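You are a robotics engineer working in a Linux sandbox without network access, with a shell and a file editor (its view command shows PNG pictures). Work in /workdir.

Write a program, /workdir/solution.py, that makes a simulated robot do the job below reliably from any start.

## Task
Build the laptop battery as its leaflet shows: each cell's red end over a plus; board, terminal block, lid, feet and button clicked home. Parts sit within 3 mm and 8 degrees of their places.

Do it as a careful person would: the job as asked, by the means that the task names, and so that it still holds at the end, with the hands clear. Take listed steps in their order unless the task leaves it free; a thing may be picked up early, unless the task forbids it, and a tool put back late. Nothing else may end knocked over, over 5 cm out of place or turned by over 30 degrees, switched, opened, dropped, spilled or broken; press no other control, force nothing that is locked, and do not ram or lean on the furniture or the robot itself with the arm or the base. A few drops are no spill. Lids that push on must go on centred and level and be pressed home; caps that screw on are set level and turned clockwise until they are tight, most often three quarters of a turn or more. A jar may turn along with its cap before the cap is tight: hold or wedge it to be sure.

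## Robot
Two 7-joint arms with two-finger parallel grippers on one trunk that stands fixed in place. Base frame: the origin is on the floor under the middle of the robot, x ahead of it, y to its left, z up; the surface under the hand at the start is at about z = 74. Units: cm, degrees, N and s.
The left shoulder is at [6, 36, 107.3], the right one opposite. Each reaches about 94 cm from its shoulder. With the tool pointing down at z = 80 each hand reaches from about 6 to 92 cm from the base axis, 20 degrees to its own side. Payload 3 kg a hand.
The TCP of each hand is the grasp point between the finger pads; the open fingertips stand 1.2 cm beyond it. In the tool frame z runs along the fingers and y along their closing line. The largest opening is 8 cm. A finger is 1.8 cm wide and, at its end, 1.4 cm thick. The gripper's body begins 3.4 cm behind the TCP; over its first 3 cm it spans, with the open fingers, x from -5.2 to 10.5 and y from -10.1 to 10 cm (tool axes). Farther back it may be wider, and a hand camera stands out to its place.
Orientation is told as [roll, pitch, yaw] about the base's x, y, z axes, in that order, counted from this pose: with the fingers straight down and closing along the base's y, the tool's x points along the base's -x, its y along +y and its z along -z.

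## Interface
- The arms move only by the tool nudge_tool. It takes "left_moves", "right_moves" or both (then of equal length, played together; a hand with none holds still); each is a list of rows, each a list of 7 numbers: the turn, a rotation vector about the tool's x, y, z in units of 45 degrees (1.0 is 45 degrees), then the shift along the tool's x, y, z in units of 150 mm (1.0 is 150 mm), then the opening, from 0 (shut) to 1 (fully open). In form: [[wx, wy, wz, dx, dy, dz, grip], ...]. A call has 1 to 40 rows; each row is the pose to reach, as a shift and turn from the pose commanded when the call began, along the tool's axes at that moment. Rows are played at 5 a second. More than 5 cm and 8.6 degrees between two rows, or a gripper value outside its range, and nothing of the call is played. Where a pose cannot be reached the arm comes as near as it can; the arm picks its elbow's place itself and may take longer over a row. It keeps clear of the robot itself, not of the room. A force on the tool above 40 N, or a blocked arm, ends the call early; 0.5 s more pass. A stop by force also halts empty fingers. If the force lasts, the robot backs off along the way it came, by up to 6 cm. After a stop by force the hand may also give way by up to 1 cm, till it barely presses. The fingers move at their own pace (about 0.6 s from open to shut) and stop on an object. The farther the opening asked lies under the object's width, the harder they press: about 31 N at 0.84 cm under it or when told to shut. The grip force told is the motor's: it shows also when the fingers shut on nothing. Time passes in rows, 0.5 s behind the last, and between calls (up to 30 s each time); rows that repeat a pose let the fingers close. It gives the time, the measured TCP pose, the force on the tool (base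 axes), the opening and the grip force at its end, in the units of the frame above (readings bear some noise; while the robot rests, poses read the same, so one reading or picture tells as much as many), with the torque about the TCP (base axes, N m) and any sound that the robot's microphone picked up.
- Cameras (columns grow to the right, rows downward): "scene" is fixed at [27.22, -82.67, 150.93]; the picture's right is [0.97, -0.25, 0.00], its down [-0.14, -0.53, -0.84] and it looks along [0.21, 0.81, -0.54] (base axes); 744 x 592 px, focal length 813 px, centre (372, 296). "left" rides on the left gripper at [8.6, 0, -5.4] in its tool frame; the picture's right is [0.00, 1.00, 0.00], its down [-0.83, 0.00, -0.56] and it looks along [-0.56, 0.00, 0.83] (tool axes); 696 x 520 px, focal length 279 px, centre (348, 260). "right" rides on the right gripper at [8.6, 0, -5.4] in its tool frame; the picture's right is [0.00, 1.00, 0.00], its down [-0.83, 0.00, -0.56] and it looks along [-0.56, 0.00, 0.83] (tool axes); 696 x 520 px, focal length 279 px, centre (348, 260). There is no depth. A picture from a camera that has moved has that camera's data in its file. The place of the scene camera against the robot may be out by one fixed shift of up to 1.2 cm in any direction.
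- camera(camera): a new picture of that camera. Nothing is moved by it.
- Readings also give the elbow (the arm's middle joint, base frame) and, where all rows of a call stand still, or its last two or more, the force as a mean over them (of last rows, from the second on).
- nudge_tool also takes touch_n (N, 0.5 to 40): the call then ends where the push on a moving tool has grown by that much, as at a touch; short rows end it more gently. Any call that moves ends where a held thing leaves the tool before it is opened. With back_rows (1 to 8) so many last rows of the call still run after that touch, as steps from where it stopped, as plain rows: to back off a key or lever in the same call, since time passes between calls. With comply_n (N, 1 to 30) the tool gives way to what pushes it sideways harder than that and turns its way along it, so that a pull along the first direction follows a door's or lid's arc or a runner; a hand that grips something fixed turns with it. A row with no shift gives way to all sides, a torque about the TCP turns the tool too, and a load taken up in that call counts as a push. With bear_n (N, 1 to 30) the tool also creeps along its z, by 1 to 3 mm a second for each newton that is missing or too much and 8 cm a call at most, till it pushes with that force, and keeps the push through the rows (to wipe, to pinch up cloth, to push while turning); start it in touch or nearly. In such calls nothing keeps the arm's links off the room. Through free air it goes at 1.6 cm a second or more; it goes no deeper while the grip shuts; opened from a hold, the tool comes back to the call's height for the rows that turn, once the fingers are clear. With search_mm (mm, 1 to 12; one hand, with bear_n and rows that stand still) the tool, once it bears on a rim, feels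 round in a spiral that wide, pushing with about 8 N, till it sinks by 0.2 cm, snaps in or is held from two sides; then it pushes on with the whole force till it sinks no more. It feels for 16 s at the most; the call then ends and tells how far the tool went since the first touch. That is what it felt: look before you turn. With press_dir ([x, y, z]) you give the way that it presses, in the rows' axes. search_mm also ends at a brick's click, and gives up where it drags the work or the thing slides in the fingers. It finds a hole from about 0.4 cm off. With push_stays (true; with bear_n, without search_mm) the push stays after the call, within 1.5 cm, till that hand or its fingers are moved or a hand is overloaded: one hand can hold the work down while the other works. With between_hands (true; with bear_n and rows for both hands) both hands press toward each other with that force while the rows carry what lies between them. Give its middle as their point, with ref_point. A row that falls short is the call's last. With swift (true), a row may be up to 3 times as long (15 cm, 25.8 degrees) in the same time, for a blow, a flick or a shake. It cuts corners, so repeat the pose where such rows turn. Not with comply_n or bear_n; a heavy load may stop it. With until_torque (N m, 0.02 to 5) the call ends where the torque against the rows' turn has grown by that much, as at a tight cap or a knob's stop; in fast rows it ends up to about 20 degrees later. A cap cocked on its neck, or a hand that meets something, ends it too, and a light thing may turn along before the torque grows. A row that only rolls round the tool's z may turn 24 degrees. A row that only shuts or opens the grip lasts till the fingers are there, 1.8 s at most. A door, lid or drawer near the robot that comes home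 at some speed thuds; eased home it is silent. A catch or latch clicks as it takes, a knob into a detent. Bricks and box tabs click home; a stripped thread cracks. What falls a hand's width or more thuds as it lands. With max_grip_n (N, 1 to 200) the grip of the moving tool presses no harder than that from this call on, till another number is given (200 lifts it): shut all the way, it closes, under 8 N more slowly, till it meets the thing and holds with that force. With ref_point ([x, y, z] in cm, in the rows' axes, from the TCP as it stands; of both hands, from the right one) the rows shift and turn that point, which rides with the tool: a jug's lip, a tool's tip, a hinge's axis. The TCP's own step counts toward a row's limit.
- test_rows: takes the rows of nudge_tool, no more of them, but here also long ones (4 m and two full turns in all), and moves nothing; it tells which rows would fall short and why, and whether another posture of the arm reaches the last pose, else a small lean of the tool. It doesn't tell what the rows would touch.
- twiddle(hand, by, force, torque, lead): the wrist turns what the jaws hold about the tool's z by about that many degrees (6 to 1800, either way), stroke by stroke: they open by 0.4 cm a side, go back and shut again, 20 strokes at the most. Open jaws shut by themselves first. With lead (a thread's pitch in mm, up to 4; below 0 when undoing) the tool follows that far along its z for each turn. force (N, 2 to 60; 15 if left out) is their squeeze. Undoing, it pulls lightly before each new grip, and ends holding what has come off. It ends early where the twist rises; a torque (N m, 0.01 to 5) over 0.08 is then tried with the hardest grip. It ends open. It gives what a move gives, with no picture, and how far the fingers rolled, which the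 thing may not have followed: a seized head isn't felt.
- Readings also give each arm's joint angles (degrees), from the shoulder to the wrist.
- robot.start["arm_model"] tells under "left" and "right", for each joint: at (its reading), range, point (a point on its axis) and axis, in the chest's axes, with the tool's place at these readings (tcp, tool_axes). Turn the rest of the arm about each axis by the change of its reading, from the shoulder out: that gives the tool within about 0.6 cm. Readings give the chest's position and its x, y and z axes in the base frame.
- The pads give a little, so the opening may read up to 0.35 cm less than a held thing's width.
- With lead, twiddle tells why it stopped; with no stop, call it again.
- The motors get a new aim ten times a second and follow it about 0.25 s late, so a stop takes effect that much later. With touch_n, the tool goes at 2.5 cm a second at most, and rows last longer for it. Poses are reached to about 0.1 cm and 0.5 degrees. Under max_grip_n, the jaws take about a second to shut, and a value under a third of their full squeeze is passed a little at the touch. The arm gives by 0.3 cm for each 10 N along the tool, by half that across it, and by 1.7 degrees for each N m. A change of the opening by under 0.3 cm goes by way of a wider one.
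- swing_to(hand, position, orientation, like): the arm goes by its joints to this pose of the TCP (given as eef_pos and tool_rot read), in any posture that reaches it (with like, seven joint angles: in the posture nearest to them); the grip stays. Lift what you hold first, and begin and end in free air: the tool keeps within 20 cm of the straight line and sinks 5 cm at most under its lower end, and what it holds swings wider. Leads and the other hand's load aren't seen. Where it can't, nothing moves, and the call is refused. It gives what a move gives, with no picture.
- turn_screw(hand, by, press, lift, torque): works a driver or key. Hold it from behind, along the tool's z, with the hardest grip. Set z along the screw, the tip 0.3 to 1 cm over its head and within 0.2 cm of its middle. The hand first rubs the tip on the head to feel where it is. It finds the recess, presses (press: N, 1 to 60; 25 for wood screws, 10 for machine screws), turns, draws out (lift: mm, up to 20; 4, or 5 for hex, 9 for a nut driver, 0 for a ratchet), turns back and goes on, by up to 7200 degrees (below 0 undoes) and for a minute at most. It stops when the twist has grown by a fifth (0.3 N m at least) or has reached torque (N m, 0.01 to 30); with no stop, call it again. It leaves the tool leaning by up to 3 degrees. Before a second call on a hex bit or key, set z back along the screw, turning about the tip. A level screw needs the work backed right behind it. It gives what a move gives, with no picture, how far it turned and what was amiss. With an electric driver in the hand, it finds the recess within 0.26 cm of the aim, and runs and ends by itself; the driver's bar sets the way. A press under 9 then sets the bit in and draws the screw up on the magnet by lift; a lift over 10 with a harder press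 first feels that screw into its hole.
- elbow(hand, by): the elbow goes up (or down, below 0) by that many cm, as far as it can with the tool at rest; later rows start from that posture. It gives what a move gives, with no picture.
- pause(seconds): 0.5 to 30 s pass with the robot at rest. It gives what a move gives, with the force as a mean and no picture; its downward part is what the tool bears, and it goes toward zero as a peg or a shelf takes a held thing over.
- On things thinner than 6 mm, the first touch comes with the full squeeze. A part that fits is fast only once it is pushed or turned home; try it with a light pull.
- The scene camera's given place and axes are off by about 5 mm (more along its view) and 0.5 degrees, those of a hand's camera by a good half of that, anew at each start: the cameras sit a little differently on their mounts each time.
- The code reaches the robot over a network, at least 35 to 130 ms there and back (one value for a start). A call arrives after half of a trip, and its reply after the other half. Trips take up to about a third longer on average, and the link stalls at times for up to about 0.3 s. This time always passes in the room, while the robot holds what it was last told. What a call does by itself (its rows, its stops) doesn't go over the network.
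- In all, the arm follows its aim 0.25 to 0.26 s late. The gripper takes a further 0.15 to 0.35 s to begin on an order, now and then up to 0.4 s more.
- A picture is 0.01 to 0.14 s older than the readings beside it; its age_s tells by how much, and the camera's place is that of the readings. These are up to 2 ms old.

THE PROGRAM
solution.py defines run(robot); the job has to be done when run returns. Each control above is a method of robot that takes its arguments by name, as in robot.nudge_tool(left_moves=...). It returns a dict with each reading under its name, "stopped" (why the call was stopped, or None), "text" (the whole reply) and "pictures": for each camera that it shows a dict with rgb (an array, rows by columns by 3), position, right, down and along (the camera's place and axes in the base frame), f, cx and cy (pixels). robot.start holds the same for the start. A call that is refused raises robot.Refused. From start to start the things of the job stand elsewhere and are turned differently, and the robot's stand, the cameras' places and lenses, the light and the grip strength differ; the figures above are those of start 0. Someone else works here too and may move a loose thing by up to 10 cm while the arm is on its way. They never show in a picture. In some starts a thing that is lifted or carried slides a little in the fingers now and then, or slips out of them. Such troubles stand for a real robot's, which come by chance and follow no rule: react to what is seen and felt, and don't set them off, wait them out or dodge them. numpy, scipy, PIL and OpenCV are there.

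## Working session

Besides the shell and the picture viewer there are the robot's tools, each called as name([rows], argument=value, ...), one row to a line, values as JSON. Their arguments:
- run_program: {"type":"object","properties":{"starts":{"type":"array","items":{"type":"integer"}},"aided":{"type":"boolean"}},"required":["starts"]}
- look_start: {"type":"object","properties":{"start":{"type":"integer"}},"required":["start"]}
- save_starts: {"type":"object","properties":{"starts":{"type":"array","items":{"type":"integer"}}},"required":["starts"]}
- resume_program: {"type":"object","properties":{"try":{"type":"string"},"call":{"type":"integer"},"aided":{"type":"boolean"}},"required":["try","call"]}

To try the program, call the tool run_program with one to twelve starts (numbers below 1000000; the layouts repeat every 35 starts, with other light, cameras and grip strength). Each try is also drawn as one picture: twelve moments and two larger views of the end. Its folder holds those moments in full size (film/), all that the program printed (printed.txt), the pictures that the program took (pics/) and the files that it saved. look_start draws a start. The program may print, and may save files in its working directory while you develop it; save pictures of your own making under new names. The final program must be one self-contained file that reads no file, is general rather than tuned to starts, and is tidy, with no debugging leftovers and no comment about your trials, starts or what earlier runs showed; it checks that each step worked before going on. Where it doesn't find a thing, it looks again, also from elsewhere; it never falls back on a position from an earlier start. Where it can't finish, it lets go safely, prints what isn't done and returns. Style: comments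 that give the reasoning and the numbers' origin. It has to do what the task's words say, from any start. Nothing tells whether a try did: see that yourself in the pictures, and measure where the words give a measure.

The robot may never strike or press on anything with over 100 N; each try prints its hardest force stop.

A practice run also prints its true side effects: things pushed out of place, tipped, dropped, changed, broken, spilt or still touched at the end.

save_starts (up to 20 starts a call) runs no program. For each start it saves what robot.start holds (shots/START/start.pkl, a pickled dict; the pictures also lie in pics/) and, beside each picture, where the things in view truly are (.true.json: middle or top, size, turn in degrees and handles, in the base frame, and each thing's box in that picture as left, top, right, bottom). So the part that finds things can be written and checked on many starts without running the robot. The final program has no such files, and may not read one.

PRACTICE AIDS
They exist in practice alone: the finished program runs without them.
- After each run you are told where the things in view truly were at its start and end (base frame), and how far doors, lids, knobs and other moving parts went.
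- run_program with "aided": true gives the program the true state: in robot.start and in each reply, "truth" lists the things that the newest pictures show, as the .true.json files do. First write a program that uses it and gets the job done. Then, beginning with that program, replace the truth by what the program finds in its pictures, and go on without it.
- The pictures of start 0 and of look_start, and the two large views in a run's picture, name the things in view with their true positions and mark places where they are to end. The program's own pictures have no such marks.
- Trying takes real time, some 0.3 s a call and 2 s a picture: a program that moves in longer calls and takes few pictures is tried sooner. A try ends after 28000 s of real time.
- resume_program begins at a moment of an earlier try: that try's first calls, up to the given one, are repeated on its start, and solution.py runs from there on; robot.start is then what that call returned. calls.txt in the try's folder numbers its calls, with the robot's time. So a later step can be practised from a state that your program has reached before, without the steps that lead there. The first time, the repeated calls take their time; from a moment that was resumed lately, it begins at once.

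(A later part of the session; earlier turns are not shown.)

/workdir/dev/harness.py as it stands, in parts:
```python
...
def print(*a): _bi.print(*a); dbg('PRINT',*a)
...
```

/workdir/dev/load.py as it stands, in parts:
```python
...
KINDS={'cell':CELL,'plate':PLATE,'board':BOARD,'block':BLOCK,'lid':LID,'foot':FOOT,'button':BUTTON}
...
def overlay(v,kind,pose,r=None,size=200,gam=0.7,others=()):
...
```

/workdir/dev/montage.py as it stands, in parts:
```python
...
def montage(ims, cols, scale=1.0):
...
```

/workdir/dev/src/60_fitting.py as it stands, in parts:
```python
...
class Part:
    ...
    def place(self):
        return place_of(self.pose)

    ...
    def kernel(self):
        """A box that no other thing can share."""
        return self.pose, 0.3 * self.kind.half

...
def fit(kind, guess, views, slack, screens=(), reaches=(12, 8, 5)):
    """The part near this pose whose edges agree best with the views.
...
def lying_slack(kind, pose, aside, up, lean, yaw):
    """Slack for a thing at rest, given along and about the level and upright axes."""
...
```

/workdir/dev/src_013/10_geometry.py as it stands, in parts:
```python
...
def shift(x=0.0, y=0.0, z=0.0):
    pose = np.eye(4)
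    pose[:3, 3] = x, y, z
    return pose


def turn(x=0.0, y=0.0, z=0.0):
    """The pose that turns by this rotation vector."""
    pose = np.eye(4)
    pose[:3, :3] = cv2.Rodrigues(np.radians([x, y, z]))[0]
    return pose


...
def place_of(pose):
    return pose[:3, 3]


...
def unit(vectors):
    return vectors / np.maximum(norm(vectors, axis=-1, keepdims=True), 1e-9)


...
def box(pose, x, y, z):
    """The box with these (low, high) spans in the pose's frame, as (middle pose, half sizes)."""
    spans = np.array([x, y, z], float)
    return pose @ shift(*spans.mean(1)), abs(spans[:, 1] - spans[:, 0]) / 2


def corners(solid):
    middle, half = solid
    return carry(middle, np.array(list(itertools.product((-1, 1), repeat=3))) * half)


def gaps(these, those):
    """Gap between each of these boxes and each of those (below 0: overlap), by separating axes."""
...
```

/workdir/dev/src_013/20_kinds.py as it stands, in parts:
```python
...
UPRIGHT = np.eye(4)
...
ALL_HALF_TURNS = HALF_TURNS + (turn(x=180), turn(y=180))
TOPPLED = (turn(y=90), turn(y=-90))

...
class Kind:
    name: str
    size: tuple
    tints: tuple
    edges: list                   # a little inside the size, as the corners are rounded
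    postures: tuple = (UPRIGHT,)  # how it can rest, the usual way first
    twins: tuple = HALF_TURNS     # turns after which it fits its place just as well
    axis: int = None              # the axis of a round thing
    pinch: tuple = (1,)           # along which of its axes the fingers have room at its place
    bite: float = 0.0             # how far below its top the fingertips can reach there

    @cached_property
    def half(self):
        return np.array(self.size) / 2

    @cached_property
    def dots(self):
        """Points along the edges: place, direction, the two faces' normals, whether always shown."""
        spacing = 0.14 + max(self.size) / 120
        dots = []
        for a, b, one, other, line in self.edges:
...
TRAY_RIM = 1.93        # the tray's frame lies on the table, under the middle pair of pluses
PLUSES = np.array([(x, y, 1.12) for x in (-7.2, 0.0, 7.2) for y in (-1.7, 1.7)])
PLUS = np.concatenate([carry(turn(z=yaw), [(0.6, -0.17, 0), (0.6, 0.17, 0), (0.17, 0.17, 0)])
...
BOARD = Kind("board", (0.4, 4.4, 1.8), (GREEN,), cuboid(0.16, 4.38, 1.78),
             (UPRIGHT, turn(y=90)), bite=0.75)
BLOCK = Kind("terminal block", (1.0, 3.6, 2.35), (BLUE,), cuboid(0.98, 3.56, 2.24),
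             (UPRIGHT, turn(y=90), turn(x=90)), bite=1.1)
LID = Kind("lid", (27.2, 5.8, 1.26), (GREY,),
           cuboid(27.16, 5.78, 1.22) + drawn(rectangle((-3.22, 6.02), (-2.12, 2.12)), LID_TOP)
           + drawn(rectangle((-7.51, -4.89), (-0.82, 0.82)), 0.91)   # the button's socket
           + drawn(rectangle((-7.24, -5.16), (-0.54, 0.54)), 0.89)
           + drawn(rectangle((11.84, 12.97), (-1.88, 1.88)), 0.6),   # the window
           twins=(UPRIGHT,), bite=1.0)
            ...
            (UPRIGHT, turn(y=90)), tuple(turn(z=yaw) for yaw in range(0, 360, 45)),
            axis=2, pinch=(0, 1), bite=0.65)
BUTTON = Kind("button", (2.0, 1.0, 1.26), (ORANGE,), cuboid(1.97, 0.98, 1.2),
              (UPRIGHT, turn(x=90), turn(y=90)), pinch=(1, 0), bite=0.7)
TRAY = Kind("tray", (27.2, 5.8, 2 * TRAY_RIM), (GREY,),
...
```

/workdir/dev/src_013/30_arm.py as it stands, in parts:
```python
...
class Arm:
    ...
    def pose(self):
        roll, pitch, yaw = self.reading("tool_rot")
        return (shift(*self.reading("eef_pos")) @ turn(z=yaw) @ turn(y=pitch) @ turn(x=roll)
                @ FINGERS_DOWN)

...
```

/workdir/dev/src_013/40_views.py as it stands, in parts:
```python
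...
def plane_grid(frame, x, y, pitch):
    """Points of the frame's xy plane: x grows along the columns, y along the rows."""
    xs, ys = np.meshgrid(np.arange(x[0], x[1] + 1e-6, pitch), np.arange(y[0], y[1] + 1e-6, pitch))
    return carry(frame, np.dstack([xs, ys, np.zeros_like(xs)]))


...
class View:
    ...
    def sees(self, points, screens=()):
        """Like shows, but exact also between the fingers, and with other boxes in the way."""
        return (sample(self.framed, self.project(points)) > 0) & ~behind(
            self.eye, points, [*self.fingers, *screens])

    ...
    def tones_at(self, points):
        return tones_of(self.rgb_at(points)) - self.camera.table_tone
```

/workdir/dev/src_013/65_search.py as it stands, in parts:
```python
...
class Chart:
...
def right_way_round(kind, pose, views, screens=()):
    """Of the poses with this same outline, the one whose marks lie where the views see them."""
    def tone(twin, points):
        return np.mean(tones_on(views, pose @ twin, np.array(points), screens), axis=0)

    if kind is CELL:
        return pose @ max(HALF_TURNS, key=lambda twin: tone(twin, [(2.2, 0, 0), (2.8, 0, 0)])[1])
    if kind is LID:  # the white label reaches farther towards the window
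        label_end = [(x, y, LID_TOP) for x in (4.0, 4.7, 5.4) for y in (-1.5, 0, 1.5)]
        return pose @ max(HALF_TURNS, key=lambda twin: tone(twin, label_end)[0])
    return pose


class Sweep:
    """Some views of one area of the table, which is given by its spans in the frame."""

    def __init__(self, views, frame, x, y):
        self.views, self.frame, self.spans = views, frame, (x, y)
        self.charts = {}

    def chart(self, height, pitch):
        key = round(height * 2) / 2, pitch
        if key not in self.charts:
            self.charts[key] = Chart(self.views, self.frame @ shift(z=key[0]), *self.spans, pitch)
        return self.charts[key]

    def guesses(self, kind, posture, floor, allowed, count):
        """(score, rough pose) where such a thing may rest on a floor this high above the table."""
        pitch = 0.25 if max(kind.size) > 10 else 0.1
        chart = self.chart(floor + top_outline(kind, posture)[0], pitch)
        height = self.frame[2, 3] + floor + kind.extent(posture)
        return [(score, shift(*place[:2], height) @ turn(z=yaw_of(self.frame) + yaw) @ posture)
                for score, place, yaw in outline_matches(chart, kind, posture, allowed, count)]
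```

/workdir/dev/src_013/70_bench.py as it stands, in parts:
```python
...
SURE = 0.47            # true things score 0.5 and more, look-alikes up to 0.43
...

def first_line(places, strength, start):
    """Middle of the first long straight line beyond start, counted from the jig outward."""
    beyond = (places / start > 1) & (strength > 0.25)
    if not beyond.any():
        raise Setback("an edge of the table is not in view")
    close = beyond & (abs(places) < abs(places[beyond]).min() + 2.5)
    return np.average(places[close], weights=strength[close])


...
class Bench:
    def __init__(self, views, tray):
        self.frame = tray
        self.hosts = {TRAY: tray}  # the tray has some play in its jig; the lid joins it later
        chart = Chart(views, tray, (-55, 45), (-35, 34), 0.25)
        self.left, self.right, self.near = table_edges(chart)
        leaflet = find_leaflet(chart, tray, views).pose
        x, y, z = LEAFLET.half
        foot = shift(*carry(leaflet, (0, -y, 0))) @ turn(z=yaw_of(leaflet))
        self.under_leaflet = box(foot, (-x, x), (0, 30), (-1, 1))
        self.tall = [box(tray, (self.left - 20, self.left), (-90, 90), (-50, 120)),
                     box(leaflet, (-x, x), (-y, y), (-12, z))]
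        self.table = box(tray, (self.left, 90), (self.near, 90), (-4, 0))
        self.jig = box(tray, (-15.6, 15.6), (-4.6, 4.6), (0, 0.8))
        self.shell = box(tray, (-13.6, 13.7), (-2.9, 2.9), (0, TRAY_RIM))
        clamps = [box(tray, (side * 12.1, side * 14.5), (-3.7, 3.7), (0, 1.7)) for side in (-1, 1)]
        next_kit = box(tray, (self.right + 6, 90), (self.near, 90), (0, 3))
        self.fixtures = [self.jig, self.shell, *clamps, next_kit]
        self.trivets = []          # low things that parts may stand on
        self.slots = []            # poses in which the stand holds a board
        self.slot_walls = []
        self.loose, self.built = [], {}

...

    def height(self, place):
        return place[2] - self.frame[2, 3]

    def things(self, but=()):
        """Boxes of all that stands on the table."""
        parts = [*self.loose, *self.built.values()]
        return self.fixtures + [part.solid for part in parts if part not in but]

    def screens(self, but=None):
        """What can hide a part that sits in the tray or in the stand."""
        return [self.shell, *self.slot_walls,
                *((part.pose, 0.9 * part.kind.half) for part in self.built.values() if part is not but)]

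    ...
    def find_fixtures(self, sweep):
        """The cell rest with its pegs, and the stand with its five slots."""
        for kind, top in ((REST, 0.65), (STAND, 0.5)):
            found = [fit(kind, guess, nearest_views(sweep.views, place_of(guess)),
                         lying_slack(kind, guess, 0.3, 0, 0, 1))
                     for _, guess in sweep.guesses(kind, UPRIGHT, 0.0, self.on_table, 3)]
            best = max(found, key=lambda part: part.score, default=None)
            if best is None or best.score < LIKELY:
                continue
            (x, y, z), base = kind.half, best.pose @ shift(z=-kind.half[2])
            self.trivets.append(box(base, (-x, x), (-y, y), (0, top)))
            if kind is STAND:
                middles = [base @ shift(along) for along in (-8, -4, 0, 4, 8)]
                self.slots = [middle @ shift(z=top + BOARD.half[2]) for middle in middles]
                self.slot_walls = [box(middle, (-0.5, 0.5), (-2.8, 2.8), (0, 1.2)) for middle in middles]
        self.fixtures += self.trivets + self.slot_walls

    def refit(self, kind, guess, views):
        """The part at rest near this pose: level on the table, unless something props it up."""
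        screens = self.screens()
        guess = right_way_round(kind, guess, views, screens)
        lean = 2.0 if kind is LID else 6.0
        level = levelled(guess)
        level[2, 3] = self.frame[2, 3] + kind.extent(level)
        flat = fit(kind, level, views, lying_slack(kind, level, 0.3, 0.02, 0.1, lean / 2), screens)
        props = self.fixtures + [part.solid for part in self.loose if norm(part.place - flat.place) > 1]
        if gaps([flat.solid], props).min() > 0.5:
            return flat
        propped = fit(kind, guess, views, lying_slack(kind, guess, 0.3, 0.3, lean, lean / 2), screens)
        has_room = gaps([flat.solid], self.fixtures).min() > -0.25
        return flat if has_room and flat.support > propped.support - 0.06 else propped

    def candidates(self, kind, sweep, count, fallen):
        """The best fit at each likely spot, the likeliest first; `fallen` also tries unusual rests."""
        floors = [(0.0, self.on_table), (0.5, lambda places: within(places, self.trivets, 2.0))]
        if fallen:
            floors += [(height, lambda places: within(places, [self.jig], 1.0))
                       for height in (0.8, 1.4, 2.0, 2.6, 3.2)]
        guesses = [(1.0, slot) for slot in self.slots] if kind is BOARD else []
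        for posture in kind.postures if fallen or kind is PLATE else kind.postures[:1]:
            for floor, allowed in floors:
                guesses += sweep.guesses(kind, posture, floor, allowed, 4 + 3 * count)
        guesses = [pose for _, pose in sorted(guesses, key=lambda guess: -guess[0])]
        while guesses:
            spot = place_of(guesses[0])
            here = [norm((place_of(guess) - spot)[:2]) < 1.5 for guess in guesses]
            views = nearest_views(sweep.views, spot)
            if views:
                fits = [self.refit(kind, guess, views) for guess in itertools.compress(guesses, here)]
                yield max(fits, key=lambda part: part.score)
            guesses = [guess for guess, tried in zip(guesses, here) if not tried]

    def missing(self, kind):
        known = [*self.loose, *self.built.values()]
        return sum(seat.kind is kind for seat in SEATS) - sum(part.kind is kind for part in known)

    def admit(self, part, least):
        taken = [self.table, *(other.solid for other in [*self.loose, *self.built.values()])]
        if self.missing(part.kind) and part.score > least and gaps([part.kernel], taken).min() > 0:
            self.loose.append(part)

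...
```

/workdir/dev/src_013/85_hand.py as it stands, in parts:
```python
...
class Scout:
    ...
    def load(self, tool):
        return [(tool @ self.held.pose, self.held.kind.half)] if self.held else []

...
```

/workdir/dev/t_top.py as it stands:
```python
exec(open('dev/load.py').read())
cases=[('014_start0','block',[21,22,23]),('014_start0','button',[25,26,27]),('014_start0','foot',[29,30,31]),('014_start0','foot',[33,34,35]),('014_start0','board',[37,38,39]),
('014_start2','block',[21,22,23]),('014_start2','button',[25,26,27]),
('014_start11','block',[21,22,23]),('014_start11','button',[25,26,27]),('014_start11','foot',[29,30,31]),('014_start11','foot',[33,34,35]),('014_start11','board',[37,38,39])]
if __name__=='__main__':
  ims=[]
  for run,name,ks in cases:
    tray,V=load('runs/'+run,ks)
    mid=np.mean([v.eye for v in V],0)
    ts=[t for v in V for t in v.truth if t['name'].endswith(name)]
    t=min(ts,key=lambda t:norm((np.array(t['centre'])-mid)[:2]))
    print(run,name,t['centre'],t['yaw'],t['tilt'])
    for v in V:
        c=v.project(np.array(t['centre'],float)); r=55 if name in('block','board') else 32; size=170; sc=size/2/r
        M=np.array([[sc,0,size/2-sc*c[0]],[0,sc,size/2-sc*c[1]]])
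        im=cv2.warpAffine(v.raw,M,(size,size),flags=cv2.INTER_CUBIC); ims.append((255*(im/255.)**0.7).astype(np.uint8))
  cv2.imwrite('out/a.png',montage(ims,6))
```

View /workdir/out/b.png

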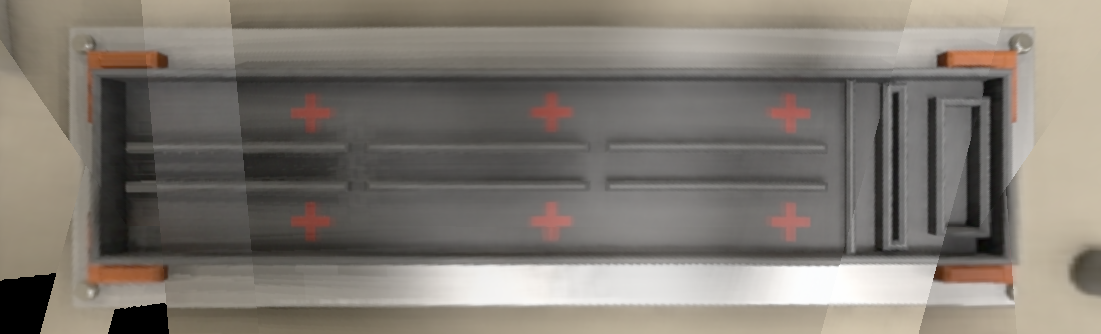

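```bash
cd /workdir && cat > dev/ed.py <<'E'
def sub(f,a,b):
    f='/workdir/dev/src/'+f if '/' not in f else f
    s=open(f).read(); assert s.count(a)==1,(f,a,s.count(a)); open(f,'w').write(s.replace(a,b))
def between(f,a,z,b):
    f='/workdir/dev/src/'+f if '/' not in f else f
    s=open(f).read(); assert s.count(a)==1,(f,a,s.count(a)); i=s.index(a); j=s.index(z,i) if z else len(s); open(f,'w').write(s[:i]+b+s[j:])
E
python - <<'E'
exec(open('dev/ed.py').read())
f='70_bench.py'
between(f,'SURE = ','\n\n\ndef first_line','''SURE = 0.42            # true things score this and more, look-alikes less
LIKELY = 0.3           # enough for a thing seen just where it is expected
SUSPECT = 0.2          # enough to go and look from close by''')
between(f,'        clamps = [','        self.trivets = []','''        next_kit = box(tray, (self.right + 6, 90), (self.near, 90), (0, 3))
        self.fixtures = [self.jig, next_kit, *(box(tray, x, y, (0, top)) for x, y, top in TRAY_BUILD)]
''')
sub(f,'''    def height(self, place):
        return place[2] - self.frame[2, 3]

''','')
sub(f,'''        return self.fixtures + [part.solid for part in parts if part not in but]
''','''        return self.fixtures + self.slot_walls + [part.solid for part in parts if part not in but]

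    def has_room(self, part, others=()):
        """Whether a part can be there at all: the jig's orange corners look much like the button."""
        taken = [other.solid for other in (*self.loose, *self.built.values(), *others)]
        return gaps([part.kernel], [self.table, *self.fixtures, *taken]).min() > 0
''')
sub(f,'self.fixtures += self.trivets + self.slot_walls','self.fixtures += self.trivets')
between(f,'        props = self.fixtures','\n    def candidates','''        room = gaps([flat.solid], self.things()).min()
        if room > 0.5:
            return flat
        propped = fit(kind, guess, views, lying_slack(kind, guess, 0.3, 0.3, lean, lean / 2), screens)
        return flat if room > -0.25 and flat.support > propped.support - 0.06 else propped
''')
between(f,'    def admit(',None,'''    def suspects(self, kind, sweep, fallen):
        """Fits that may be the parts of this kind that are not accounted for, the best first."""
        count, sure, doubtful = self.missing(kind), [], []
        for part in itertools.islice(self.candidates(kind, sweep, count, fallen), 8 + 4 * count):
            if part.score > SUSPECT and self.has_room(part, sure):
                (sure if part.score > SURE else doubtful).append(part)
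            if len(sure) == count:
                break
        return sorted(sure + doubtful, key=lambda part: -part.score)[:count + 2]

    def closer(self, part, views):
        """The part as close views show it; it may have toppled, or the first fit may have erred."""
        sweep = self.sweep(views, part.place, max(part.kind.half) + 2.5)
        same = self.refit(part.kind, part.pose, views)
        fits = [same, *itertools.islice(self.candidates(part.kind, sweep, 0, True), 2)]
        best = max(fits, key=lambda one: self.has_room(one) * (one.score + 0.04 * (one is same)))
        return best if best.score > LIKELY and self.has_room(best) else None

    def still_there(self, part, views):
        """The part as these views show it, or None if they show that it has gone."""
        slack = lying_slack(part.kind, part.pose, 0.15, 0.03, 0.3, 2.0)
        seen = fit(part.kind, part.pose, views, slack, self.screens(but=part))
        return seen if seen.score > LIKELY and norm(seen.place - part.place) < 0.25 else None


''')
sub('60_fitting.py','return self.pose, 0.3 * self.kind.half','return self.pose, np.maximum(0.5 * self.kind.half - 0.1, 0)')
sub('20_kinds.py','''PLUSES = np''','''# Spans and top of the tray's floor, ribs, socket end and walls, and of the jig's corners.
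TRAY_BUILD = [((-13.6, 13.6), (-2.9, 2.9), 1.1), ((-13.6, 9.0), (-0.72, 0.72), 1.8),
              ((8.9, 13.6), (-2.9, 2.9), 1.8),
              *(((-13.6, 13.6), (2.66 * side, 2.9 * side), TRAY_RIM) for side in (-1, 1)),
              *(((13.3 * end, 14.4 * end), (-3.6, 3.6), TRAY_RIM) for end in (-1, 1)),
              *(((11.6 * end, 14.4 * end), (2.9 * side, 3.6 * side), 1.8)
                for end in (-1, 1) for side in (-1, 1))]
PLUSES = np''')
sub('65_search.py','''    if kind is LID:  # the white''','''    if kind is BOARD:  # its gold fingers are at the lower edge
        fingers = [(0, y, -0.65) for y in np.linspace(-1.8, 1.8, 30)]
        return pose @ max(FLIPS, key=lambda flip: tone(flip, fingers) @ (1, 1, -1) + (pose @ flip)[2, 2])
    if kind is LID:  # the white''')
sub('65_search.py','''class Sweep:''','''def roughness(kind, pose, views, screens):
    """How much the tone varies over the marked face, in the view that sees it best; None if none does."""
    face = pose @ shift(z=kind.marked_face * kind.half[2])
    points = plane_grid(face, *np.outer(kind.half[:2], (-0.55, 0.55)), 0.04).reshape(-1, 3)

    def facing(view):
        return kind.marked_face * unit(view.eye - place_of(face)) @ pose[:3, 2] * view.sees(points, screens).all()

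    view = max(views, key=facing)
    return norm(view.tones_at(points).std(0)) if facing(view) > 0.25 else None


class Sweep:''')
sub('20_kinds.py','''TOPPLED = ''','''FLIPS = (UPRIGHT, turn(x=180))
TOPPLED = ''')
sub('20_kinds.py','''can reach there
''','''can reach there
    marked_face: int = 0          # 1 or -1 where only a mark on its top or bottom tells the two apart
    mark: float = 0.0             # the roughness halfway between a plain face and that one
''')
sub('20_kinds.py','bite=1.1)','bite=1.1, marked_face=1, mark=0.1)')
sub('20_kinds.py','bite=0.65)','bite=0.65, marked_face=-1, mark=0.05)')
sub('20_kinds.py','bite=0.7)','bite=0.7, marked_face=1, mark=0.02)')
E
cat > dev/t_mark.py <<'E'
__name__='x'
exec(open('dev/t_top.py').read())
ims=[]
for run,name,ks in cases:
    tray,V=load('runs/'+run,list(range(10))+ks); B=Bench(V[:-3],tray); V=V[-3:]
    mid=np.mean([v.eye for v in V],0); k=KINDS[name]
    ts=[t for v in V for t in v.truth if t['name'].endswith(name)]
    t=min(ts,key=lambda t:norm((np.array(t['centre'])-mid)[:2]))
    t0=time.time()
    p=B.closer(Part(k,shift(*np.add(t['centre'],(.7,.5,0)))),V)
    if p is None: print(run,name,'none'); continue
    r=[roughness(k,p.pose@f,V,()) for f in FLIPS] if k.marked_face else ''
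    print(run,name,(p.place-t['centre']).round(2),t['tilt'],'z',p.pose[:3,2].round(2),'%.2f'%p.score,r,round(time.time()-t0,1))
    ims+=[overlay(v,k,p.pose,size=110) for v in V]
cv2.imwrite('out/a.png',montage(ims,9))
E
OMP_NUM_THREADS=1 python dev/t_mark.py
```

```text
014_start0 block [-0.01  0.01  0.05] 90 z [0.77 0.64 0.  ] 0.56 [None, np.float32(0.23916925)] 0.3
014_start0 button [-0.04  0.03  0.06] 90 z [0.75 0.66 0.  ] 0.56 [None, np.float32(0.09742463)] 0.1
014_start0 foot [ 0.02 -0.    0.01] 0 z [-0.  0.  1.] 0.72 [None, np.float32(0.02011542)] 0.1
014_start0 foot [ 0.04 -0.01  0.06] 180 z [ 0. -0.  1.] 0.74 [None, np.float32(0.6051445)] 0.1
014_start0 board [-0.05  0.01  0.04] 90 z [-0.18  0.98 -0.  ] 0.69  0.2
014_start2 block [-0.06 -0.05  0.08] 90 z [0.76 0.64 0.  ] 0.57 [None, None] 0.2
014_start2 button [0.06 0.05 0.08] 90 z [-0.94 -0.34  0.  ] 0.53 [None, np.float32(0.13765703)] 0.1
014_start11 block [-0.01  0.    0.01] 90 z [ 0.5  -0.87  0.  ] 0.58 [None, np.float32(0.323201)] 0.3
014_start11 button [-0.05 -0.04 -0.  ] 0 z [0. 0. 1.] 0.79 [np.float32(0.06512699), None] 0.1
014_start11 foot [-0.07 -0.05 -0.03] 90 z [-0.1  -0.99 -0.  ] 0.66 [np.float32(0.103255875), np.float32(0.11223934)] 0.1
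014_start11 foot [ 0.02 -0.02 -0.04] 90 z [0.24 0.97 0.  ] 0.69 [None, np.float32(0.10778848)] 0.1
014_start11 board [ 0.04 -0.04 -0.02] 90 z [-0.49  0.87  0.  ] 0.75  0.2
```

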